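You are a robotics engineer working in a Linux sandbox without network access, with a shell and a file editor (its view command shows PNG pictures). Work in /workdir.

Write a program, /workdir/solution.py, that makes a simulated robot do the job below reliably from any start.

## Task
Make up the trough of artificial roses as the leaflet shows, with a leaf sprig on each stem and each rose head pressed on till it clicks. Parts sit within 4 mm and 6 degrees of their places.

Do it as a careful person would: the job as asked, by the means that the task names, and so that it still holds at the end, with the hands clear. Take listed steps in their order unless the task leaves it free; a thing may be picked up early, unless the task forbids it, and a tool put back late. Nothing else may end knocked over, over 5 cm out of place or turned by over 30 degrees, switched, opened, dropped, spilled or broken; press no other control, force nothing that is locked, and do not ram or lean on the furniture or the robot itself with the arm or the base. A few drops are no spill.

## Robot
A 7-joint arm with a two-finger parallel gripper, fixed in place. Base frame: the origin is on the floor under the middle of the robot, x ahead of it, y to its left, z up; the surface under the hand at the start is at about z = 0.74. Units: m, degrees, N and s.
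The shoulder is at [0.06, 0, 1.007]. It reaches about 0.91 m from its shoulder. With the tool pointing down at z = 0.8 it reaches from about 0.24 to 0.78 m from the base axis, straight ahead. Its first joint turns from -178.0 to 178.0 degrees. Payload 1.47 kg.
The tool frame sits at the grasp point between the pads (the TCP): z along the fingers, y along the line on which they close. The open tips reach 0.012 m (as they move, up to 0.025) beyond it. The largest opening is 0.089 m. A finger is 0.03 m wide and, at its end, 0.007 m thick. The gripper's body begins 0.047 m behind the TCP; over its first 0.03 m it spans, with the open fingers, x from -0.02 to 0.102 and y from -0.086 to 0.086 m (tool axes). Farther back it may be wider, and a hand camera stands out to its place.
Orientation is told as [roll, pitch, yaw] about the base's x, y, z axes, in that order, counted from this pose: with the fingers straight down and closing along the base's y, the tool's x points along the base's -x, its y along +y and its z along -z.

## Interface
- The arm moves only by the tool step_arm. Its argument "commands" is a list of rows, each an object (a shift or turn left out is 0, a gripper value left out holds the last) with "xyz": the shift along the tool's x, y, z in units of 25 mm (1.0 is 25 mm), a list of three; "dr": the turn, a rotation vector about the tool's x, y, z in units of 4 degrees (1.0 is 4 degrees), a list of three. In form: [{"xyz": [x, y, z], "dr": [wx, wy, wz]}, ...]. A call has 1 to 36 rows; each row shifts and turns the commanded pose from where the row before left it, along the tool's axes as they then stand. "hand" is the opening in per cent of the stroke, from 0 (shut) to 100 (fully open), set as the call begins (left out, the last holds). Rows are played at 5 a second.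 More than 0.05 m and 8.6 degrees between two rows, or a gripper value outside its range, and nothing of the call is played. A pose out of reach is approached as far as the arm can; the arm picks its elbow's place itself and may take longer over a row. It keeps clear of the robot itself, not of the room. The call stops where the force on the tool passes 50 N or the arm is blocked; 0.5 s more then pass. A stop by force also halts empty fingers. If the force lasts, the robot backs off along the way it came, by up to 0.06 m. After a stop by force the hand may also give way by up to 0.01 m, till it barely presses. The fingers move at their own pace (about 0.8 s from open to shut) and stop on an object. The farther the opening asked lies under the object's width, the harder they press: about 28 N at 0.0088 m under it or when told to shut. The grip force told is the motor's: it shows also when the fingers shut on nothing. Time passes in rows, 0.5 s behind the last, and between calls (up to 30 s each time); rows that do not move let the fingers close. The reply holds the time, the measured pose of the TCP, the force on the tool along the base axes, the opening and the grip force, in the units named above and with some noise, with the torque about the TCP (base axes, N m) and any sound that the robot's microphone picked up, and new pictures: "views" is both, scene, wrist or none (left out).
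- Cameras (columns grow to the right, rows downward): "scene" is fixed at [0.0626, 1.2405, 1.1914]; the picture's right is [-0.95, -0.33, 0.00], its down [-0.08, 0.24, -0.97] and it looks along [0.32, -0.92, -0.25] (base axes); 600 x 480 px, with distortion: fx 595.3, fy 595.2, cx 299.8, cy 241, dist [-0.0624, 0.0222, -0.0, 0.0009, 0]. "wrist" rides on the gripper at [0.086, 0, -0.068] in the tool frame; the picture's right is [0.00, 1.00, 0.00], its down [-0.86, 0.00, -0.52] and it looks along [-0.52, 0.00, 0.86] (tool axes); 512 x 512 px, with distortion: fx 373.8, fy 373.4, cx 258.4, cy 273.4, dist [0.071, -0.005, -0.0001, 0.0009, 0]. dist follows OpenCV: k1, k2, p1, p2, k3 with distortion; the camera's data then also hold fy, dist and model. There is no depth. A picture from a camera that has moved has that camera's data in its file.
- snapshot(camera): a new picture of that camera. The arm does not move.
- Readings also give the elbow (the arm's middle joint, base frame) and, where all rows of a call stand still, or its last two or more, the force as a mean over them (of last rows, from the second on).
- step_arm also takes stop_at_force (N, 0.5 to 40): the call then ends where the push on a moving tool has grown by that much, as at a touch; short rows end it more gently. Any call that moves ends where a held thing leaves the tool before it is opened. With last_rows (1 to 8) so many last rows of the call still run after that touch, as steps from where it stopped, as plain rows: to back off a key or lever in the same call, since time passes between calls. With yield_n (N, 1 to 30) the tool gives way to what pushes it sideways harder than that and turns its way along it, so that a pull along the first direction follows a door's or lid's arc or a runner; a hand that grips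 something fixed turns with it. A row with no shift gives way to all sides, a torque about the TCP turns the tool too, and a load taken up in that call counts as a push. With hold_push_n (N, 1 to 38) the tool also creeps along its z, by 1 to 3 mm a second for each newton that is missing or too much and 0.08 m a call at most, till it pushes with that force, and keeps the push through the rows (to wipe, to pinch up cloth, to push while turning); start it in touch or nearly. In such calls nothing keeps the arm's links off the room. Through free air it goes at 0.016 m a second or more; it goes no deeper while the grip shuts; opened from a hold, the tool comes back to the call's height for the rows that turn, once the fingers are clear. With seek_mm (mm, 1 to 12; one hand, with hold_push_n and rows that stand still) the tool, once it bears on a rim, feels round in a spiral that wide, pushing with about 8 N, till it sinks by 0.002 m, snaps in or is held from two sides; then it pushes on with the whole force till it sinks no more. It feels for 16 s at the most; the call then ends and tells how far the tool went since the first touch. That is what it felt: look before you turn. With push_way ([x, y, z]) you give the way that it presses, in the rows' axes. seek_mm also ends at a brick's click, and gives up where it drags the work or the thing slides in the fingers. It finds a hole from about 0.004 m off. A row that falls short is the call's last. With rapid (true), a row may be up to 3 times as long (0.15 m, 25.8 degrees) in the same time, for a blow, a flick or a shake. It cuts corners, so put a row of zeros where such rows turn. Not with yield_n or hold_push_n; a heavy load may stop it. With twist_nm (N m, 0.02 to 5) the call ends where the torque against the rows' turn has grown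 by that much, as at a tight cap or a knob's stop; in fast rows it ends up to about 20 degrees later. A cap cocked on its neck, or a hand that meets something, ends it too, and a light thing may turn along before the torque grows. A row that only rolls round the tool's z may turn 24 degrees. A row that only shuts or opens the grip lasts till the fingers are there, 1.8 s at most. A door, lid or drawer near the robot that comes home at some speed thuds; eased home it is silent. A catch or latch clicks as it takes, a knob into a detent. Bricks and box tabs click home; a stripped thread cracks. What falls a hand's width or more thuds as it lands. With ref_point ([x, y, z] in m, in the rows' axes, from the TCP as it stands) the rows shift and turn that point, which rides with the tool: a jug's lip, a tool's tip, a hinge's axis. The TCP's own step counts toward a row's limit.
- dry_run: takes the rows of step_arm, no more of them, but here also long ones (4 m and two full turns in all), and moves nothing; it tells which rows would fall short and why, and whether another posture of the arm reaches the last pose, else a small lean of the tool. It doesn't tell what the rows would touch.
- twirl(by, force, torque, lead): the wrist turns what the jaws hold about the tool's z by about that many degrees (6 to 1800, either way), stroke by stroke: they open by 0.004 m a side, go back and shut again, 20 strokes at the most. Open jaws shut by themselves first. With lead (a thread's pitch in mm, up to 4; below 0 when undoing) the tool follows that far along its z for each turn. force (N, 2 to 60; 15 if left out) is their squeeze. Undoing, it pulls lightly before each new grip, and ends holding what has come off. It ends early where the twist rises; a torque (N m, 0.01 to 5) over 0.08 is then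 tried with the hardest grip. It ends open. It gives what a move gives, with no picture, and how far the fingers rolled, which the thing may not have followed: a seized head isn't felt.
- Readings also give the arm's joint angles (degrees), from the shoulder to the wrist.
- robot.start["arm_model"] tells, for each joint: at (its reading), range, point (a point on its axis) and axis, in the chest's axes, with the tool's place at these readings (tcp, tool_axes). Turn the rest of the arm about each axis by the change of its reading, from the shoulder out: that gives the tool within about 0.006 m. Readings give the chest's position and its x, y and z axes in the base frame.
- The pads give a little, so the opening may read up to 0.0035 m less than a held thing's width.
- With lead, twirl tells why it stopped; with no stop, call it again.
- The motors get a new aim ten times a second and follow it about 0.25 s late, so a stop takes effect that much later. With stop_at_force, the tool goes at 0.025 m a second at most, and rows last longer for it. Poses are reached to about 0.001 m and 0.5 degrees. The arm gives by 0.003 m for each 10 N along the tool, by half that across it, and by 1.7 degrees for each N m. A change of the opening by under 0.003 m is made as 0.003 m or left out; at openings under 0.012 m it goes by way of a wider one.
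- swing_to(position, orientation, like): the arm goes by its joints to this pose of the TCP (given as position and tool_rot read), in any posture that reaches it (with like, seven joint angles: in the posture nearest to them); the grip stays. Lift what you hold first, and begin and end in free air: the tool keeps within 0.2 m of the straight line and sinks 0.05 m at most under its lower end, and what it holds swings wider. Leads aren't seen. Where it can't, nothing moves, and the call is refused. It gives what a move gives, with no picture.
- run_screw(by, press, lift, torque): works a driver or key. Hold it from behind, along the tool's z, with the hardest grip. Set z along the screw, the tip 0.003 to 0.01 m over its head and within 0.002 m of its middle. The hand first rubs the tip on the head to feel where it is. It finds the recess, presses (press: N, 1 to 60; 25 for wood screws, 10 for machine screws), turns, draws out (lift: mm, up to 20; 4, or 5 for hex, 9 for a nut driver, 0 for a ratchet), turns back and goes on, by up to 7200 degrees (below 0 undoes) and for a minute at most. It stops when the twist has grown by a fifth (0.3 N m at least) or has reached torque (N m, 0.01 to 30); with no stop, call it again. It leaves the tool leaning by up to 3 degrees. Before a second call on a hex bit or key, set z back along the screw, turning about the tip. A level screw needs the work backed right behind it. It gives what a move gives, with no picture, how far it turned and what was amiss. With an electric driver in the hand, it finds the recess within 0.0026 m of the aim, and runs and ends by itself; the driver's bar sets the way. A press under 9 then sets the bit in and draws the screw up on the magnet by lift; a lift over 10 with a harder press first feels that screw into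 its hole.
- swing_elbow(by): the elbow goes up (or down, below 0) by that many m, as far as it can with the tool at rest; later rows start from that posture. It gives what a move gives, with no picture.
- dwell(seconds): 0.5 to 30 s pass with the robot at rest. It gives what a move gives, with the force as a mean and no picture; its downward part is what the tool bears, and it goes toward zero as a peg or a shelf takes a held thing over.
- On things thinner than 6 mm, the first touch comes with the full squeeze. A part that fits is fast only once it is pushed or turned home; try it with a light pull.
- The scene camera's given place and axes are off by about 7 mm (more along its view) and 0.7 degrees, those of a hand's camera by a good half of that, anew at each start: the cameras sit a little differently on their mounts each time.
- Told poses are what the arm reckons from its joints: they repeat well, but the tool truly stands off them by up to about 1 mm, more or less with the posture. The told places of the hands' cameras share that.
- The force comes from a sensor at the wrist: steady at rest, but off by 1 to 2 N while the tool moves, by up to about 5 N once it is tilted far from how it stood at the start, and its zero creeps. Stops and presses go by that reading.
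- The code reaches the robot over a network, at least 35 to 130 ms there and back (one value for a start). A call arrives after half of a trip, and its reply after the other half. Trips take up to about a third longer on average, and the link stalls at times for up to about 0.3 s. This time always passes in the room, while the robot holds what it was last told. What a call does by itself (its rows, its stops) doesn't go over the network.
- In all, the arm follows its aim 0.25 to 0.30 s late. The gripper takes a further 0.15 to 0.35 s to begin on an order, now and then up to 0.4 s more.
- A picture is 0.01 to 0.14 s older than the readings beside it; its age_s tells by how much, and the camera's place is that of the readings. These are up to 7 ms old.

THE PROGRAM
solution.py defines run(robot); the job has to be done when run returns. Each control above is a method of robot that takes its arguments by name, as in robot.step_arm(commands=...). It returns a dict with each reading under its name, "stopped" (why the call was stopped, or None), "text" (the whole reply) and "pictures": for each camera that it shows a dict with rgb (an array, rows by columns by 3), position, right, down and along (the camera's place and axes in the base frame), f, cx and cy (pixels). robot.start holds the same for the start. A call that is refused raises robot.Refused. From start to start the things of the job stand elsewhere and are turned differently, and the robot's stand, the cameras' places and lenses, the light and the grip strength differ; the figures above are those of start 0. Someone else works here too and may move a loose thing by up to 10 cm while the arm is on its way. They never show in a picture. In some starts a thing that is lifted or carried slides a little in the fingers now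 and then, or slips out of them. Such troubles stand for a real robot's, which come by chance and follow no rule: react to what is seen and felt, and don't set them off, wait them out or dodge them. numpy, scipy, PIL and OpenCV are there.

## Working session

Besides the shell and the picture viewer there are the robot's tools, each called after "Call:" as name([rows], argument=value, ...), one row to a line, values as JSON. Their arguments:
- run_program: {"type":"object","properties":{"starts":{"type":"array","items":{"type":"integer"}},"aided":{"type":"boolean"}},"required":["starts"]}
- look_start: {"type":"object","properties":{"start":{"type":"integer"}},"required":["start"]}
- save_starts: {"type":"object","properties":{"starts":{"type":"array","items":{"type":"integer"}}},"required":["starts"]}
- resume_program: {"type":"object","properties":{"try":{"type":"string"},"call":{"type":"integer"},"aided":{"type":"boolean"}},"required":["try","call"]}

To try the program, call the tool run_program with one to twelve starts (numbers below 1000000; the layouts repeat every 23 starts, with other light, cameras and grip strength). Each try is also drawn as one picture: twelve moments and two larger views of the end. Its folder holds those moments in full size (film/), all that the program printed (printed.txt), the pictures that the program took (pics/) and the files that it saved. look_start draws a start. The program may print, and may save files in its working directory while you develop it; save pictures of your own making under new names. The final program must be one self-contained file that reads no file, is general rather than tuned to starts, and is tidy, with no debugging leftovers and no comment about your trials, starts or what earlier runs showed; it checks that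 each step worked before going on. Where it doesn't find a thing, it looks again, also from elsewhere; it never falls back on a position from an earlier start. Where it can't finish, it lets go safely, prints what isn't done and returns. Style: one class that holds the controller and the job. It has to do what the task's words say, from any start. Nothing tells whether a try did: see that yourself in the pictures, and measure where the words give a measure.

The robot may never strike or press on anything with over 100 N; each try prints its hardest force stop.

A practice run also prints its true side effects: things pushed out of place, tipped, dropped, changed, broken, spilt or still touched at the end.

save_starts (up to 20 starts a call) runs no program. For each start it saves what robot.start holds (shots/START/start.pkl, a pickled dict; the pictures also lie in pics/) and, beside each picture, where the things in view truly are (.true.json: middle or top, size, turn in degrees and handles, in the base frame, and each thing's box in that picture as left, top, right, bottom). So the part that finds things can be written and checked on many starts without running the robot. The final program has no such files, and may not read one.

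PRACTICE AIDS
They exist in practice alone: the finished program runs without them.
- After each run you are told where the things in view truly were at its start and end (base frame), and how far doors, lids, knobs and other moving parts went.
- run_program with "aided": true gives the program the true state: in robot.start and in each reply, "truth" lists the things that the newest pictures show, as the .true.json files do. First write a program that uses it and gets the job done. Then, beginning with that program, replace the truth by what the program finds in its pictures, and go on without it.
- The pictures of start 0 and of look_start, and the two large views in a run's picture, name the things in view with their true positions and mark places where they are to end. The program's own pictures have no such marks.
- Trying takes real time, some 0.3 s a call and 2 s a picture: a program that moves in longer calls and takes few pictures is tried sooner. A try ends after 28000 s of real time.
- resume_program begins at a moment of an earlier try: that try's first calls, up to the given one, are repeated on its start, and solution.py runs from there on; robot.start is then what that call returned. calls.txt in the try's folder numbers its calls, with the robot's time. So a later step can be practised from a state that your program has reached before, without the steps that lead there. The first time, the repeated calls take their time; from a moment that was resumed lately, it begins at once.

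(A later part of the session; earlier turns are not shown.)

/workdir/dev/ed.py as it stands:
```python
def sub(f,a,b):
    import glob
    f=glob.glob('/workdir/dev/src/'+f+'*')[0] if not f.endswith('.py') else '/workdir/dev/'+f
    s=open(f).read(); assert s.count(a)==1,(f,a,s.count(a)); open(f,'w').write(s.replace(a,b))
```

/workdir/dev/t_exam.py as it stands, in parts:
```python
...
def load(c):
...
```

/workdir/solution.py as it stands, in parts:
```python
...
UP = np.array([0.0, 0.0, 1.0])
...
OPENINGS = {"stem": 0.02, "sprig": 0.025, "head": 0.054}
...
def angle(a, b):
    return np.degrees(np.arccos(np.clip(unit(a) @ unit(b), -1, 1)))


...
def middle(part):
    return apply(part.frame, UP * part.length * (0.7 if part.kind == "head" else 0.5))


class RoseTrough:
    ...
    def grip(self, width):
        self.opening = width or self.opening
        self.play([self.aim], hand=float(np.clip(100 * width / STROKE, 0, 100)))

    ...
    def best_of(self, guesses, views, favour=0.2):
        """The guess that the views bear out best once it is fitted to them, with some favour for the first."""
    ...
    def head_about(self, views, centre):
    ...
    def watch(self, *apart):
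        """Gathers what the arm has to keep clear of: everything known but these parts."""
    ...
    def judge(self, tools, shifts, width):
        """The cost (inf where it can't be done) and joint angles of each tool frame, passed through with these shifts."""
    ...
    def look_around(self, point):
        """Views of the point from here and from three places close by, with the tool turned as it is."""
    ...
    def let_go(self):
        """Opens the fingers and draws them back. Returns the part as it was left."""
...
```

```bash
cd /workdir/dev; cat src/60_scene.py src/65_find.py src/68_map.py; cat harness.py; cat sm.sh
```

```text
    # ---------------------------------------------------------------- the table and what stands on it

    def stereo(self, a, b, cell=0.0015):
        """The surface points that two views from the same height agree on, levelled by the table top."""
        eye, base = a.frame[:3, 3], (b.frame[:3, 3] - a.frame[:3, 3]) * [1, 1, 0]
        length, height = np.linalg.norm(base), eye[2] - TABLE
        lowest = -int(length * 0.8 / (height + 0.8) / cell)
        count = (int(length * 0.28 / (height - 0.28) / cell) - lowest) // 16 * 16 + 16
        plane = apply(pose(axes(UP, base), eye + base / 2 - UP * height), self.grid(np.zeros(3), 0.36, cell))
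        pictures, seen = [], []
        for view in (a, b):
            picture, free = self.sample(view, cv2.GaussianBlur(view.rgb, (0, 0), 0.7), plane)
            pictures.append(cv2.copyMakeBorder(np.uint8(255 * np.sqrt(picture)), 0, 0, lowest + count, -lowest, cv2.BORDER_CONSTANT))
            seen.append(free)
        matcher = cv2.StereoSGBM_create(lowest, count, 5, P1=600, P2=4000, disp12MaxDiff=1, preFilterCap=31, uniquenessRatio=12,
                                        speckleWindowSize=60, speckleRange=2, mode=cv2.STEREO_SGBM_MODE_SGBM_3WAY)
        size = len(plane)
        shift = matcher.compute(*pictures)[:, lowest + count:lowest + count + size] / 16
        column = np.arange(size) - shift
        good = (shift >= lowest) & seen[0] & (column >= 0) & (column < size)
        good &= np.take_along_axis(seen[1], np.clip(column, 0, size - 1).astype(int), 1)
        plane, shift = plane[good], shift[good] * cell
        terms, table = np.c_[(plane - eye)[:, :2], np.ones(len(plane))], np.zeros(3)
        for thickness in (0.02, 0.01, 0.006, 0.004, 0.003):
            flat = np.abs(shift - terms @ table) < thickness * length / height
            if flat.sum() > 3000:
                table = np.linalg.lstsq(terms[flat], shift[flat], rcond=None)[0]
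        shift -= terms @ table
        return plane + (eye - plane) * (shift / (length + shift))[:, None]

    @staticmethod
    def cells(points, cell):
        """A number for each little cube that holds any of these points; the next cube up has the next number."""
        return np.unique((np.round(points / cell).astype(np.int64) + 2048) @ [1 << 24, 1 << 12, 1])

    @staticmethod
    def centres(cells, cell):
        return (((cells[:, None] >> [24, 12, 0]) & 4095) - 2048) * cell

    def surfaces(self, views, cell=0.004):
        """The points of the table top and of all above it that several pairs of views agree on."""
        found = []
        for k, a in enumerate(views):
            for b in views[:k]:
                if 0.05 < gap(a.frame, b.frame)[0] < 0.155 and abs(a.frame[2, 3] - b.frame[2, 3]) < 0.01:
                    points = self.stereo(a, b)
                    found.append(self.cells(points[points[:, 2] > TABLE - 0.01], cell))
        cells, votes = np.unique(np.concatenate(found), return_counts=True)
        stacked = votes * (np.diff(cells, prepend=0) == 1)
        near = votes + np.roll(stacked, -1) + np.roll(votes, 1) * (stacked > 0)
        return self.centres(cells[(votes >= 2) & (near >= 4)], cell)

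    def carve(self, views, looks, cell=0.002):
        """The points above the table that have these looks in most views, and in which share of the views."""
        found = []
        for view in views:
            pixels = np.argwhere((getattr(view, looks) > 127) & (view.free > 0))[:, ::-1]
            if len(pixels):
                heights = np.arange(TABLE + 0.004, TABLE + 0.2, 2 * cell)
                found.append(self.cells(self.on_level(view, pixels, heights[:, None, None]).reshape(-1, 3), cell))
        cells, votes = np.unique(np.concatenate(found + [np.zeros(0, np.int64)]), return_counts=True)
        points = self.centres(cells[votes >= 3], cell)
        return points, self.share(views, looks, points)

    def share(self, views, looks, points):
        """How far each point has these looks, as a mean over the views in which the trough does not hide it."""
        total, count = np.zeros(len(points)), np.full(len(points), 0.3)
        for view in views if len(points) else ():
            values, seen = self.sample(view, getattr(view, looks), points)
            if self.trough is not None:
                ray = view.frame[:3, 3] - points
                seen &= ~self.over_trough(points + ray * (RIM - points[:, 2:]) / ray[:, 2:]) | (points[:, 2] > FOAM - 0.001)
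            total, count = total + values * seen, count + seen
        return total / count

    def over_trough(self, points, slack=0.0):
        return np.all(np.abs(apply(inverse(self.trough), points)[..., :2]) < TROUGH_HALF + slack, -1)

    def leaflets(self, cloud):
        """The leaning cards, of which the cloud holds only the lower part, in full; and the rest of the cloud."""
        cards = [np.zeros((0, 3))]
        for _ in range(3):
            high = cloud[(cloud[:, 2] > TABLE + 0.03) & ~self.over_trough(cloud, 0.01)]
            best = (0, None, None)
            for facing in np.arange(0, 360, 1.5):
                frame = axes(turn(level(facing), CARD_LEAN) @ UP, level(facing))
                counts = np.convolve(np.bincount(np.int64((high @ frame[:, 2] + 3) / 0.003), minlength=3), np.ones(3), "same")
                best = max(best, (counts.max(), frame, (counts.argmax() + 0.5) * 0.003 - 3), key=lambda entry: entry[0])
            if not best[0]:
                break
            card = pose(best[1], best[1][:, 2] * best[2])
            local = apply(inverse(card), high)
            on_card = np.abs(local[:, 2]) < 0.006
            along = np.sort(local[on_card & (high[:, 2] > TABLE + 0.06), 0])
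            along = max(np.split(along, np.flatnonzero(np.diff(along) > 0.03) + 1), key=len)
            if len(along) < 250:
                break
            local = apply(inverse(card), cloud)
            bare = local[(cloud[:, 2] < TABLE + 0.005) & (local[:, 2] < -0.01) & (local[:, 2] > -0.06), 0]
            unseen = max(0, CARD_WIDTH - np.ptp(along))
            before, after = (np.sort(np.r_[beyond[beyond > 0], np.full(21, unseen)])[20] for beyond in (along[0] - bare, bare - along[-1]))
            xs = np.arange(along[0] - before - 0.005, along[-1] + after + 0.01, 0.006)
            ys = (TABLE - card[2, 3]) / card[2, 1] + np.arange(0, CARD_HEIGHT, 0.006)
            cards.append(apply(card, [(x, y, 0) for x in xs for y in ys]))
            cloud = cloud[(local[:, 2] > 0.012) | (local[:, 0] < xs[0]) | (local[:, 0] > xs[-1])]
        return np.vstack(cards), cloud

    # ---------------------------------------------------------------- finding the loose parts

    def bars(self, views, points, lengths, inside, outside):
        """Frames, best first and with x along them, between pairs of the points where this green pattern shows."""
        if not len(points):
            return []
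        apart = np.triu(spatial.distance.cdist(points, points))
        pairs = np.argwhere((apart > lengths[0]) & (apart < lengths[1]))
        crowd = spatial.cKDTree(points)
        for share in (0.5, 0.25, 0.75):
            pairs = pairs[crowd.query(points[pairs[:, 0]] * share + points[pairs[:, 1]] * (1 - share))[0] < 0.009]
        if not len(pairs):
            return []
        odds = 1 / np.bincount(pairs.ravel())[pairs].sum(1)
        starts, ends = points[pairs[np.argsort(self.random.random(len(pairs)) / odds)[:12000]].T]
        x = unit(ends - starts)
        y = unit(np.cross(UP + [1e-3, 0, 0], x))
        centres = (starts + ends) / 2
        pattern = np.vstack([inside, outside])
        spots = centres[:, None] + pattern[:, :1] * x[:, None] + pattern[:, 1:] * y[:, None]
        green = self.share(views, "plant", spots.reshape(-1, 3)).reshape(spots.shape[:2])
        score = green[:, :len(inside)].mean(1) - green[:, len(inside):].mean(1)
        return [pose(np.column_stack([x[k], y[k], np.cross(x[k], y[k])]), centres[k]) for k in np.argsort(-score) if score[k] > 0.45]

    def best_of(self, guesses, views, favour=0.2):
        """The guess that the views bear out best once it is fitted to them, with some favour for the first."""
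        for guess in guesses:
            spread = (0.01, 0.01, 0.01, 0.2, 0.2, 0.2)
            if guess.kind == "stem" and guess.floor > TABLE:
                spread = (0.01, 0.01, 0.0003, 0.05, 0.05, 0.01)
            elif guess.kind == "head" and abs(guess.frame[2, 2]) > 0.9:
                spread = (0.01, 0.01, 0.01, 0.02, 0.02, 0.01)
            guess.borne = self.fit(guess, views, spread)
        guesses[0].evidence += favour * abs(guesses[0].evidence)
        return max(guesses, key=lambda guess: guess.evidence)

    def stem_along(self, views, bar):
        way, guesses = bar[:3, 0] * np.sign(bar[2, 0] + 1e-9), []
        if way[2] > 0.95:
            foot, floor = (SOCKET_FLOOR, FOAM) if self.over_trough(bar[:3, 3]) else (STAND_FLOOR, STAND_TOP)
            for variant in STEM_LENGTHS:
                guesses.append(new_part("stem", variant, pose(axes(way), bar[:3, 3] + way * (foot - bar[2, 3]) / way[2]), floor))
        else:
            line = bar[:3, 3] + np.arange(-100, 101)[:, None] * 0.002 * way
            labels = ndimage.label(ndimage.uniform_filter1d(self.share(views, "plant", line), 7) > 0.3)[0]
            centre = line[labels == labels[100]].mean(0)
            guesses = [new_part("stem", variant, pose(axes(z), centre - z * length / 2))
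                       for variant, length in STEM_LENGTHS.items() for z in (way, -way)]
        return self.best_of(guesses, views, 0)

    def sprig_along(self, views, bar):
        guesses = [new_part("sprig", "leaf", bar @ pose(turn([1, 0, 0], roll)) @ pose(at=-0.009 * UP)) for roll in (0, 180, 70, -70)]
        return self.best_of(guesses, views)

    def head_about(self, views, centre):
        coloured = self.share(views, "petal", centre + lathe((0.012, 0))).mean() > 0.35
        at = lambda z, by=0.0: new_part("head", "pink" if coloured else "white", pose(axes(z), centre + by - 0.031 * z))
        if not self.colour_of(at(UP), views):
            return None
        ways = np.array([-UP] + [turn(level(a), LYING) @ UP for a in range(0, 360, 15)])
        calyx = sum(self.share(views, "plant", centre - depth * ways) for depth in (0.018, 0.024)) / 2
        ways = [UP] + [ways[k] for k in {0, calyx.argmax()} if calyx[k] > 0.25]
        shifts = [np.zeros(3)] + ([] if coloured else [0.014 * UP, -0.014 * UP, *(0.008 * level(a) for a in range(0, 360, 60))])
        head = self.best_of([self.best_of([at(z, by) for by in shifts], views, 0) for z in ways], views)
        colour = self.colour_of(head, views)
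        return new_part("head", colour, head.frame, borne=head.borne) if colour else None

    def colour_of(self, head, views):
        """White, pink or purple by the petals' mean colour; None if it is no rose's colour."""
        spots = apply(head.frame, lathe((0.005, 0.036), (0.01, 0.034), (0.013, 0.03), (0.017, 0.036)))
        total = np.full(3, 1e-6)
        for view in views:
            colour, seen = self.sample(view, view.rgb, spots)
            total += (seen * self.sample(view, getattr(view, head.pieces[-1][0]), spots)[0]) @ colour
        red, green, blue = np.log(total * self.balance)
        if head.variant != "white":
            return "purple" if blue - green > 0.62 else "pink"
        return "white" if -0.03 < red - green < 0.09 and -0.18 < blue - green < 0.01 else None

    def bumps(self, cloud, cell=0.004):
        """The middles of the round humps that are about as big as a head."""
        index = np.round((cloud[:, :2] - cloud[:, :2].min(0)) / cell).astype(int)
        heights = np.full(index.max(0) + 1, TABLE)
        np.maximum.at(heights, tuple(index.T), cloud[:, 2])
        r = np.hypot(*np.mgrid[-9:10, -9:10]) * cell
        top = ndimage.percentile_filter(heights, 40, footprint=r < 0.017)
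        rise = top - ndimage.percentile_filter(heights, 75, footprint=(r > 0.029) & (r < 0.037))
        rise = cv2.GaussianBlur(np.clip(rise, 0, 0.03), (0, 0), 2)
        peaks = np.argwhere((rise > 0.005) & (rise == ndimage.maximum_filter(rise, 9)))
        return np.c_[cloud[:, :2].min(0) + peaks * cell, top[tuple(peaks.T)] - 0.009]

    @staticmethod
    def lumps(points):
        """The middles of the places where these points crowd."""
        found = []
        while len(points) > 60:
            crowd = spatial.cKDTree(points).query_ball_point(points, 0.022, return_length=True)
            apart = np.linalg.norm((points - points[crowd.argmax()]) * [1, 1, 0.6], axis=1)
            if crowd.max() < 60:
                break
            found.append(points[apart < 0.022].mean(0))
            points = points[apart > 0.03]
        return found

    def find_parts(self, views, cloud, known):
        """The known loose parts and all others that show in these views."""
        parts = list(known)

        def taken(point, others):
            """Whether one of the others lies there, or right above or below."""
            balls = np.vstack([apply(other.frame, other.balls[:, :3]) for other in others] + [-9 * UP])
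            return np.linalg.norm((balls - point) * [1, 1, 0.3], axis=1).min() < 0.011

        def gather(kind, seeds, examine, least):
            tried = []
            for seed in seeds:
                at = seed if kind == "head" else seed[:3, 3]
                others = self.placed + [part for part in parts if part.kind == kind]
                if not taken(at, others) and all(np.linalg.norm(at - before) > 0.015 for before in tried):
                    tried.append(at)
                    part = examine([view for view in views if self.sample(view, view.grey, at)[1]], seed)
                    if part and part.borne > least and not taken(middle(part), others):
                        parts.append(part)
            alike = sorted((part for part in parts if part.kind == kind), key=lambda part: -part.borne)
            wanted = len(LEAFLET[kind]) - sum(part.kind == kind for part in self.placed)
            parts[:] = [part for part in parts if part.kind != kind] + alike[:wanted]

        green, shares = self.carve(views, "plant")
        green = green[np.argsort(-shares)[:np.sum(shares > 0.6)]]
        green = green[np.unique(np.round(green / [0.006, 0.006, 0.012]), axis=0, return_index=True)[1]]
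        rod = np.c_[np.linspace(-0.036, 0.036, 9), np.zeros(9)]
        rails = np.vstack([rod[::2] + [0, 0.008], rod[::2] - [0, 0.008]])
        gather("stem", self.bars(views, green, (0.06, 0.09), rod, rails), self.stem_along, 0.58)
        mirrored = lambda *spots: np.vstack([np.array(spots) * sides for sides in ([1, 1], [1, -1], [-1, 1], [-1, -1])])
        leaves = mirrored((0.003, 0.003), (0.016, 0.006), (0.026, 0.006), (0.035, 0.001))
        around = mirrored((0.004, 0.014), (0.022, 0.018), (0.045, 0.008))
        gather("sprig", self.bars(views, green, (0.045, 0.075), leaves, around), self.sprig_along, 0.63)
        petals, shares = self.carve(views, "petal", 0.004)
        humps = self.bumps(cloud[~self.over_trough(cloud, 0.006) | (cloud[:, 2] > RIM + 0.01)])
        gather("head", [*humps, *self.lumps(petals[shares > 0.7])], self.head_about, 0.55)
        return parts

    def table_outline(self, cloud, cell=0.008):
        """The edges of the table: the widest patch at its height, which leaves out the robot's own stand."""
        cloud = cloud[cloud[:, 2] > TABLE - 0.005]
        index = np.round((cloud[:, :2] - cloud[:, :2].min(0)) / cell).astype(int)
        filled = np.zeros(index.max(0) + 1, bool)
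        filled[tuple(index.T)] = True
        patches = ndimage.label(ndimage.binary_opening(filled, np.hypot(*np.mgrid[-3:4, -3:4]) < 3.3))[0][tuple(index.T)]
        flat = (cloud[:, 2] < TABLE + 0.005) & (patches > 0)
        return spatial.ConvexHull(cloud[flat & (patches == np.bincount(patches[flat]).argmax()), :2]).equations

    def map_out(self, views, known=()):
        """Finds the table's edge, the loose parts and all else that stands in the way."""
        cloud = self.surfaces(views)
        self.table = self.table_outline(cloud)
        cards, cloud = self.leaflets(cloud)
        self.loose = self.find_parts(views, cloud, known)
        cloud = cloud[(cloud[:, 2] > TABLE + 0.01) & ~self.over_trough(cloud, 0.008)]
        balls = np.vstack([self.balls_of(part) for part in self.loose + self.placed] + [[0, 0, -9, 0]])
        distance, nearest = spatial.cKDTree(balls[:, :3]).query(cloud)
        apart = (distance - balls[nearest, 3] > 0.014) | (self.share(views, "wood", cloud) > 0.6)
        cloud = cloud[apart]
        crowd = spatial.cKDTree(cloud).query_ball_point(cloud, 0.009, return_length=True)
        self.scenery, self.ground = np.vstack([cards, cloud[crowd > 4]]), TABLE
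        self.watch()
"""dev only: logs what the job does against the truth (if aided) to log.txt"""
import time,pickle,traceback,numpy as np,cv2,rose
from rose import *
class Spy:
    def __init__(s,r): s._r=r; s.start=r.start; s.Refused=r.Refused; s.truth=[]; s.clock=0; s.n=0; s.last=None
    def __getattr__(s,k):
        f=getattr(s._r,k)
        def g(**kw):
            try: rep=f(**kw)
            except s.Refused as e: s.job.log('REFUSED',k,e,'q',s.job.q.round(0),str(kw)[:200]); raise
            s.n+=1; s.clock=rep.get('clock',s.clock)
            if rep.get('truth'): s.truth=rep['truth']
            if k!='snapshot': s.last=rep
            heard=[l for l in rep['text'].split('\n') if l.startswith('heard')]
            if rep.get('stopped') or heard: s.job.log('   ',k,(rep.get('stopped') or '')[:70],*heard,rep.get('wrist_force'))
            return rep
        return g
def mm(x): return '['+' '.join('%.1f'%(1000*v) for v in x)+']'
class Job(RoseTrough):
    def __init__(s,r):
        s.f=open('log.txt','w'); spy=Spy(r); spy.job=s; s.nshot=0; super().__init__(spy)
    def log(s,*a): print(s.robot.n,'%.0fs'%s.robot.clock,*a,file=s.f,flush=True)
    def err(s,p,frame=None,rot=None):
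        F=p.frame if frame is None else frame; c=apply(F,UP*p.length/2); C=[t for t in s.robot.truth if p.kind in t['name']]
        if not C: return ''
        t=min(C,key=lambda t:np.linalg.norm(c-t['centre'])); e=c-t['centre']; e=e if rot is None else e@rot
        return 'err%s tilt%.1f/%s'%(mm(e),angle(F[:3,2],UP),t['tilt'])+(' yaw%.1f'%wrap(bearing(F[:3,0])-t['yaw'],180) if p.kind=='sprig' else '')
    def shot(s,tag,part,views):
        from data import overlay
        ims=[overlay(s,v,part,size=256) for v in views]; cv2.imwrite('o%04d_%s_%s.jpg'%(s.robot.n,tag,part.kind),np.hstack(ims)[:,:,::-1])
    def dump(s,tag,views=None):
        d={k:v for k,v in vars(s).items() if k not in('robot','f','obstacles')}
        if views: d['views']=[Bag(rgb=v.rgb,told=v.told,frame=v.frame,lens=v.lens,dist=v.dist,free=v.free) for v in views]
        d['truth']=s.robot.truth; pickle.dump(d,open('s%04d_%s.pkl'%(s.robot.n,tag),'wb'))
    def map_out(s,views,known=()):
        s.dump('map',views); super().map_out(views,known); s.log('MAP',len(views),'loose',len(s.loose),[ (p.name,middle(p).round(2).tolist(),round(p.borne,2),round(angle(p.frame[:3,2],UP))) for p in s.loose if p.borne<.75 or p.frame[2,2]<.8],'cam',mm(s.camera_error[:3,3]),'trough',mm(s.trough[:3,3]))
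    def choose(s,kind,socket):
        t=time.time(); s.dump('choose'); p=super().choose(kind,socket); s.log('PLAN',p.part.name,'socket',p.goal.socket,middle(p.part).round(3),'cost %.1f theta %.0f'%(p.cost,angle(p.grip[:3,2],-UP)),'%.0fs'%(time.time()-t)); return p
    def examine(s,part,views):
        try: return super().examine(part,views)
        finally: s.log(' examine',len(views),part.name,'b%.2f'%part.borne,s.err(part)); s.shot('exam',part,views)
    def fit(s,part,views,spread,*a):
        f=part.frame; b=super().fit(part,views,spread,*a)
        if tuple(spread)[:3]==(.002,.002,.001): s.log(' atgrasp b%.2f'%b,mm(part.frame[:3,3]-f[:3,3]),s.err(part)); s.shot('grasp',part,views)
        return b
    def feel_held(s,views):
        f=s.held.frame; super().feel_held(views); h=s.held
        s.log(' held b%.2f w%.1f g%.0f'%(h.borne,s.width*1000,s.robot.last['gripper_force']),'shift',mm(h.frame[:3,3]-f[:3,3]),'%.1fdeg'%gap(f,h.frame)[1],s.err(h,s.tool@h.frame,s.tool[:3,:3])); s.shot('held',h,[v.in_hand for v in views])
    def colour_of(s,head,views):
        r=super().colour_of(head,views)
        if len(views)<=4 and head.variant!='white' and r:
            spots=apply(head.frame,lathe((0.005,0.036),(0.01,0.034),(0.013,0.03),(0.017,0.036))); t=np.full(3,1e-6)
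            for v in views:
                c,seen=s.sample(v,v.rgb,spots); c=c*s.balance; t+=(seen*s.sample(v,v.petal,spots)[0])@c
            s.log(' TINT',r,'%.2f'%np.log(t[2]/t[1]))
        return r
    def refit_stem(s,stem,views):
        b=super().refit_stem(stem,views); s.log(' stem',len(views),'b%.2f'%b,s.err(stem)); s.shot('stem',stem,views); return b
    def slide_down(s,seat,depth):
        r=super().slide_down(seat,depth); s.log(' slide short %.1f'%(r*1000),'F',s.force); return r
    def press(s,k):
        s.tr=[]; r=super().press(k); s.log(' press',s.clicked,'F',s.force,' '.join(s.tr)); s.tr=None; return r
    def play(s,*a,**k):
        r=super().play(*a,**k)
        if getattr(s,'tr',None) is not None: s.tr.append('%.1f/%.0f'%(s.tool[2,3]*1000%100,s.force[2]))
        return r
    def confirm(s,part,views):
        r=super().confirm(part,views); s.shot('check',part,views)
        s.log('CHECK',r,part.name,part.socket,'b%.2f'%part.borne,'off',mm(apply(inverse(s.trough),middle(part))-[PITCH*(part.socket-2),0,s.goal_for(part.kind,part.socket).frames[0][2,3]+middle(part)[2]-part.frame[2,3]-s.trough[2,3]]),s.err(part),'yawoff %.1f'%wrap(bearing(part.frame[:3,0])-bearing(s.trough[:3,1]),180) if part.kind=='sprig' else ''); return r
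    def mend(s,part):
        s.log('MEND',part.name,part.socket); super().mend(part)
    def set_down(s):
        s.log('SETDOWN',s.held.name); super().set_down()
    def review(s):
        s.log('REVIEW'); super().review()
class Faulty(Job):
    """dev only: lets parts fall on purpose, to practise the recovery"""
    def __init__(s,r):
        super().__init__(r); import os,flags; s.rng=np.random.default_rng(int(os.getcwd().split('start')[1])); s.count=Counter(); s.dropping=False
        s.when={k:set(s.rng.choice(5,n,replace=False)) for k,n in flags.DROPS.items()}; s.nopress=flags.NOPRESS
    def carry_to(s,goal):
        k=s.held.kind; key=(k,goal.socket); s.dropping=goal.socket in s.when.get(k,()) and not s.count[key]; s.count[key]+=1
        s.left=s.rng.uniform(.1,.9)*np.linalg.norm((goal.frames[0][:3,3]-s.tool[:3,3])[:2])
        try: return super().carry_to(goal)
        finally: s.dropping=False
    def go(s,frames,**o):
        if s.dropping:
            run=np.cumsum([np.linalg.norm((b-a)[:2,3]) for a,b in zip([s.aim]+frames,frames)])
            if run[-1]>s.left:
                super().go(frames[:int(np.searchsorted(run,s.left))+1]); name=s.held.name; s.log('DROP',name,(s.tool@s.held.frame)[:3,3].round(3)); s.held=None
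                s.play([s.aim],hand=100*(s.width+.014)/STROKE); s.play([s.aim],hand=0); raise RuntimeError(f'the {name} was let fall')
            s.left-=run[-1]
        super().go(frames,**o)
    def press(s,k):
        if s.held and k in s.nopress: s.log('NOPRESS'); return 0
        return super().press(k)
def tb():
    t=traceback.format_exc()
    return '' if t.startswith('NoneType') else ' @'+'<'.join(f.name for f in traceback.extract_tb(__import__('sys').exc_info()[2])[::-1][:6])
def run(robot):
    import flags; j=(Faulty if flags.DROPS or flags.NOPRESS else Job)(robot); rose.print=lambda *a:(j.log('PRINT',*a,tb()),print(*a))
    try: j.run()
    except Exception: j.log(traceback.format_exc()); print('CRASH')
    j.log('END',__import__('resource').getrusage(0).ru_maxrss//1024,'MB')
#!/bin/bash
# summary of the logs of run number $1
for d in /workdir/runs/$1_start*; do echo "== $(basename $d) $(tail -1 $d/log.txt | cut -c1-30) tries>1: $(grep -c 'slide short [0-9][0-9]\|slide short [7-9]\.' $d/log.txt)"; grep -E 'DROP|PRINT|MEND|SETDOWN|press False|CHECK False|Traceback|Error' $d/log.txt | grep -v 'made up' | cut -c1-${2:-150} | head -${3:-8}; done
```

```bash
cd /workdir/runs; ls | tr '\n' ' ' | cut -c1-3000; echo; grep -H "PLAN.*head" 01[6-9]*/log.txt 2>/dev/null | awk '{for(i=1;i<=NF;i++) if($i=="theta" && $(i+1)>=60) print}' | cut -c1-150 | head -40
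```

```text
002_start1 004_start0 005_start0 006_start0 007_start0 008_start1 009_start0 009_start10 009_start11 009_start12 009_start2 009_start3 009_start4 009_start5 009_start6 009_start7 009_start8 009_start9 010_start13 010_start14 010_start15 010_start16 010_start17 010_start18 010_start19 010_start20 010_start21 010_start22 011_start0 012_start0 013_start9 014_start1 014_start20 014_start6 014_start7 015_start1 015_start10 015_start2 015_start20 016_start11 016_start17 016_start8 017_start14 018_start0 018_start12 018_start13 018_start14 018_start15 018_start3 018_start4 018_start5 019_start18 019_start19 019_start21 019_start22 019_start30 019_start32 019_start37 020_start23 020_start24 020_start25 020_start26 020_start27 020_start28 020_start29 020_start31 

019_start18/log.txt:1142 1402s PLAN pink head socket None [0.127 0.459 0.754] cost 21.5 theta 130 22s
019_start19/log.txt:2185 2750s PLAN white head socket 4 [0.62  0.228 0.763] cost 10.5 theta 60 18s
019_start30/log.txt:2288 2745s PLAN white head socket None [0.226 0.454 0.754] cost 21.4 theta 120 24s
019_start30/log.txt:3011 3608s PLAN pink head socket None [0.056 0.464 0.754] cost 20.0 theta 120 47s
019_start30/log.txt:3077 3707s PLAN pink head socket None [0.052 0.476 0.755] cost 19.3 theta 120 71s
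019_start30/log.txt:3165 3824s PLAN pink head socket None [0.052 0.476 0.754] cost 20.1 theta 120 61s
019_start30/log.txt:3231 3923s PLAN pink head socket None [0.052 0.476 0.755] cost 19.4 theta 120 55s
019_start30/log.txt:3296 4046s PLAN pink head socket None [0.052 0.476 0.755] cost 19.3 theta 120 35s
019_start30/log.txt:3383 4159s PLAN pink head socket None [0.052 0.475 0.754] cost 20.1 theta 120 36s
019_start30/log.txt:3450 4277s PLAN pink head socket None [0.052 0.476 0.754] cost 19.8 theta 120 50s
019_start30/log.txt:3538 4389s PLAN pink head socket None [0.052 0.475 0.753] cost 20.8 theta 120 39s
019_start30/log.txt:3605 4498s PLAN pink head socket None [0.052 0.476 0.754] cost 19.4 theta 120 36s
019_start30/log.txt:3692 4609s PLAN pink head socket None [0.052 0.475 0.753] cost 20.7 theta 120 38s
019_start30/log.txt:4459 5487s PLAN pink head socket None [0.354 0.592 0.753] cost 27.1 theta 150 18s
019_start32/log.txt:1394 1736s PLAN pink head socket None [0.31  0.456 0.755] cost 21.1 theta 130 41s
019_start37/log.txt:1925 2291s PLAN pink head socket None [0.204 0.325 0.755] cost 20.0 theta 120 38s
```

```bash
cd /workdir/dev; cat replay.py; cat t_cases.py; cat t_map.py; cat tl.py; cat ed.py; cat build.sh
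```

```text
import json,glob,os,pickle,numpy as np,cv2,time,sys
from rose import *
from data import save,overlay
class Fake:
    def __init__(s,start): s.start=start
    def snapshot(s,camera): return {'pictures':{'wrist':s.pic}}
def pics(run,a,b):
    out=[]
    for f in sorted(glob.glob(f'/workdir/runs/{run}/pics/*_wrist.json')):
        n=int(os.path.basename(f).split('_')[0])
        if a<=n<=b:
            d=json.load(open(f)); d['rgb']=cv2.imread(f[:-4]+'png')[:,:,::-1].copy(); d['n']=n; out.append(d)
    return sorted(out,key=lambda d:d['n'])
def job(run):
    s=int(run.split('start')[1]); return RoseTrough(Fake(pickle.load(open(f'/workdir/shots/{s%23}/start.pkl','rb'))))
def views(j,run,a,b,width=.07):
    V=[]; j.width=width
    for p in pics(run,a,b):
        j.robot.pic=p; v=j.look(); v.n=p['n']; V.append(v)
    return V
def first(run,end,n=21):
    j=job(run); V=views(j,run,1,end); j.set_balance(V); j.trough=j.find_trough(V[-n-6:-6]); j.fit_trough(V,calibrate=True)
    return j,[v for v in V if abs(v.told[2,3]-1.2)<.01][-n:]
def state(run,n,tag='*'):
    f=sorted(glob.glob(f'/workdir/runs/{run}/s{n:04d}_{tag}.pkl'))[-1]
    j=RoseTrough.__new__(RoseTrough); d=pickle.load(open(f,'rb')); V=d.pop('views',None); vars(j).update(d); j.setbacks=[]; j.watch()
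    if V:
        for v in V: j.develop(v)
    return j,V
from replay import *
def last(run,n,tag): return max(k for k in (int(os.path.basename(f)[1:5]) for f in glob.glob(f'/workdir/runs/{run}/s*_{tag}.pkl')) if k<=n)
def crop(j,V,c,half=.09,size=256,k=0):
    c=np.array(c,float); v=sorted((v for v in V if j.sample(v,v.grey,c)[1]),key=lambda v:np.linalg.norm((v.frame[:3,3]-c)[:2]))[k]
    P=j.grid(c,half,2*half/size); im=j.sample(v,v.rgb,P)[0]*j.balance; im=(255*np.clip(im/np.percentile(im,99.5),0,1)**.7).astype(np.uint8)
    return np.ascontiguousarray(im[::-1][:size,:size])
GRIP=[(18,207,'stem'),(18,2187,'sprig'),(19,1755,'head'),(21,2379,'stem'),(30,330,'stem'),(30,1233,'sprig'),(30,2670,'head'),(30,3958,'sprig'),(32,213,'stem')]
if __name__=='__main__':
  ims=[]
  for s,n,kind in GRIP:
    run=f'019_start{s}'; j,_=state(run,last(run,n,'choose'),'choose'); _,V=state(run,last(run,n,'map'),'map')
    k=next(k for k in (0,4,1,3,2) if not j.part_at(kind,k) and (kind=='stem' or j.part_at('stem',k))); P=[p for p in j.loose if (p.kind,p.variant)==(kind,LEAFLET[kind][k])]
    t=time.time()
    try: pl=j.choose(kind,k); r='%s cost %.1f th %.0f'%(pl.goal.socket,pl.cost,angle(pl.grip[:3,2],-UP))
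    except RuntimeError as e: r='NONE'
    p=P[0]; print(s,n,kind,len(P),middle(p).round(3),'tilt %.0f b%.2f'%(angle(p.frame[:3,2],UP),p.borne),r,'%.0fs'%(time.time()-t),flush=True)
    im=crop(j,V,middle(p),.11); o=j.scenery[np.abs(j.scenery-middle(p))[:,:2].max(1)<.11]; o=o[o[:,2]<.80]
    for x,y in (o-middle(p))[:,:2]/.22*256: cv2.circle(im,(int(128+x),int(128-y)),0,(255,0,0))
    ims.append(im)
  save(ims,5)
from replay import *
import re
def truth(run):
    s=int(run.split('start')[1])%23; T={}
    for f in glob.glob(f'/workdir/shots/{s}/pics/*.true.json'):
        for t in json.load(open(f))['things']: T[(t['name'],tuple(t['centre']))]=t
    return list(T.values())
def remap(run,n,verbose=False):
    j=RoseTrough.__new__(RoseTrough); d=pickle.load(open(f'/workdir/runs/{run}/s{n:04d}_map.pkl','rb')); V=d.pop('views'); vars(j).update(d)
    for v in V: j.develop(v)
    f=f'/tmp/c_{run}_{n}.npy'
    if not os.path.exists(f): np.save(f,j.surfaces(V))
    C=np.load(f); j.surfaces=lambda v:C
    if verbose:
        o=j.sprig_along
        def sa(v,b):
            p=o(v,b); print('  seed',len(v),b[:3,3].round(3),b[:3,0].round(2),middle(p).round(3),'b%.2f'%p.borne,round(angle(p.frame[:3,2],UP))); return p
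        j.sprig_along=sa
    j.map_out(V); return j,V
if __name__=='__main__':
    for n in sys.argv[2:]:
        t=time.time(); j,V=remap(sys.argv[1],int(n),len(sys.argv)==3)
        print(n,'%.0fs'%(time.time()-t),[(p.kind[:2],*(100*middle(p)).round().astype(int).tolist(),round(p.borne,2),round(angle(p.frame[:3,2],UP))) for p in j.loose if p.kind!='head'])
"""timeline of non-survey wrist pictures of a run: groups"""
import sys,json,glob,os,numpy as np
run=sys.argv[1]; a,b=(int(sys.argv[2]),int(sys.argv[3])) if len(sys.argv)>2 else (0,99999)
P=[]
for f in glob.glob(f'/workdir/runs/{run}/pics/*_wrist.json'):
    n=int(os.path.basename(f).split('_')[0]); d=json.load(open(f))
    if a<=n<=b: P.append((n,np.array(d['position']),np.array(d['along'])))
P.sort(key=lambda p:p[0]); G=[]
for n,p,al in P:
    s=abs(p[2]-1.2)<.012 and al[2]<-.99
    if G and G[-1][0]==s and (s or np.linalg.norm(p-G[-1][3])<.12): G[-1][2]=n; G[-1][4]+=1
    else: G.append([s,n,n,p,1,al])
print(' '.join(f'S{g[1]}-{g[2]}' if g[0] else f'[{g[1]}-{g[2]}:{g[3][0]:.2f},{g[3][1]:.2f},{g[3][2]:.2f}]' for g in G))
def sub(f,a,b):
    import glob
    f=glob.glob('/workdir/dev/src/'+f+'*')[0] if not f.endswith('.py') else '/workdir/dev/'+f
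    s=open(f).read(); assert s.count(a)==1,(f,a,s.count(a)); open(f,'w').write(s.replace(a,b))
#!/bin/bash
cd /workdir/dev; cat src/*.py > rose.py
```

```bash
cd /workdir/runs; grep -H "PLAN.*head" 01[45]*/log.txt 2>/dev/null | awk '{for(i=1;i<=NF;i++) if($i=="theta" && $(i+1)>=40) print}' | cut -c1-150 | head -20; python3 - <<'E'
import json,glob
for s in range(23):
    T={}
    for f in glob.glob(f'/workdir/shots/{s}/pics/*.true.json'):
        for t in json.load(open(f))['things']: T[(t['name'],tuple(t['centre']))]=t
    print(s,[(t['name'][:14],t['tilt'],[round(x,2) for x in t['centre']]) for t in T.values() if 'head' in t['name'] and t['tilt']>10], len([t for t in T.values() if 'head' in t['name']]),end=' | ')
E
```

```text
014_start6/log.txt:668 767s PLAN pink head socket 3 [0.275 0.804 0.761] cost 13.1 theta 105 9s
014_start7/log.txt:696 786s PLAN pink head socket 3 [0.296 0.797 0.77 ] cost 5.6 theta 50 3s
015_start1/log.txt:1405 1685s PLAN pink head socket None [0.227 0.789 0.755] cost 21.3 theta 140 17s
015_start1/log.txt:1492 1790s PLAN pink head socket 3 [0.196 0.446 0.762] cost 4.5 theta 60 2s
015_start10/log.txt:833 1002s PLAN white head socket 4 [0.308 0.809 0.772] cost 3.1 theta 40 2s
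015_start2/log.txt:957 1137s PLAN pink head socket None [0.387 0.655 0.755] cost 19.8 theta 120 18s
015_start2/log.txt:1056 1252s PLAN pink head socket 3 [0.519 0.141 0.761] cost 4.3 theta 40 2s
0 [] 5 | 1 [('pink rose head', 180, [0.23, 0.79, 0.76])] 5 | 2 [('pink rose head', 180, [0.39, 0.65, 0.76])] 5 | 3 [] 5 | 4 [] 5 | 5 [] 5 | 6 [('pink rose head', 64, [0.27, 0.8, 0.76])] 5 | 7 [] 5 | 8 [] 5 | 9 [] 5 | 10 [] 5 | 11 [] 5 | 12 [] 5 | 13 [] 5 | 14 [] 5 | 15 [] 5 | 16 [] 5 | 17 [] 5 | 18 [] 5 | 19 [] 5 | 20 [] 5 | 21 [] 5 | 22 [] 5 | 
```

```bash
cd /workdir/dev; cat > /tmp/e1.py <<'E'
from ed import sub
sub('70','''        cost, q = self.judge(tools, [rise / 2, rise, back / 2, back], OPENINGS[part.kind])
        return cost + goal.costs, q''','''        cost, q = self.judge(tools, [rise / 2, rise, back / 2, back], OPENINGS[part.kind])
        apt_to_pivot = part.kind == "head" and goal.stem is not None and angle(grip[:3, 2], -UP) > 80
        return cost + goal.costs + 12 * apt_to_pivot, q''')
sub('80','''        """Puts the held part on a free place of the table and finds it again."""''','''        """Puts the held part on a free place of the table, where the next survey will find it."""''')
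sub('80','''        part = self.let_go()
        self.loose.append(part)
        self.watch()
        views = self.look_around(middle(part))
        found = self.head_about(views, middle(part)) if part.kind == "head" else self.best_of([part], views)
        if not found or found.borne < 0.7:
            raise RuntimeError(f"the {part.name} did not stay as it was set down")
        self.loose[-1] = found
''','''        self.loose.append(self.let_go())
        self.stale = True
''')
E
python3 /tmp/e1.py 2>&1 || PYTHONPATH=. python3 /tmp/e1.py; ./build.sh; python3 -c "import rose"; cat stub.py; cp stub.py ../solution.py
```

```text
Traceback (most recent call last):
  File "/tmp/e1.py", line 1, in <module>
    from ed import sub
ModuleNotFoundError: No module named 'ed'
import sys
sys.path.insert(0,'/workdir/dev')
from harness import run
```

```bash
cd /workdir/dev; grep -c apt_to_pivot rose.py; grep -n "where the next survey" rose.py; cat ../solution.py
```

```text
2
1386:        """Puts the held part on a free place of the table, where the next survey will find it."""
import sys
sys.path.insert(0,'/workdir/dev')
from harness import run
```

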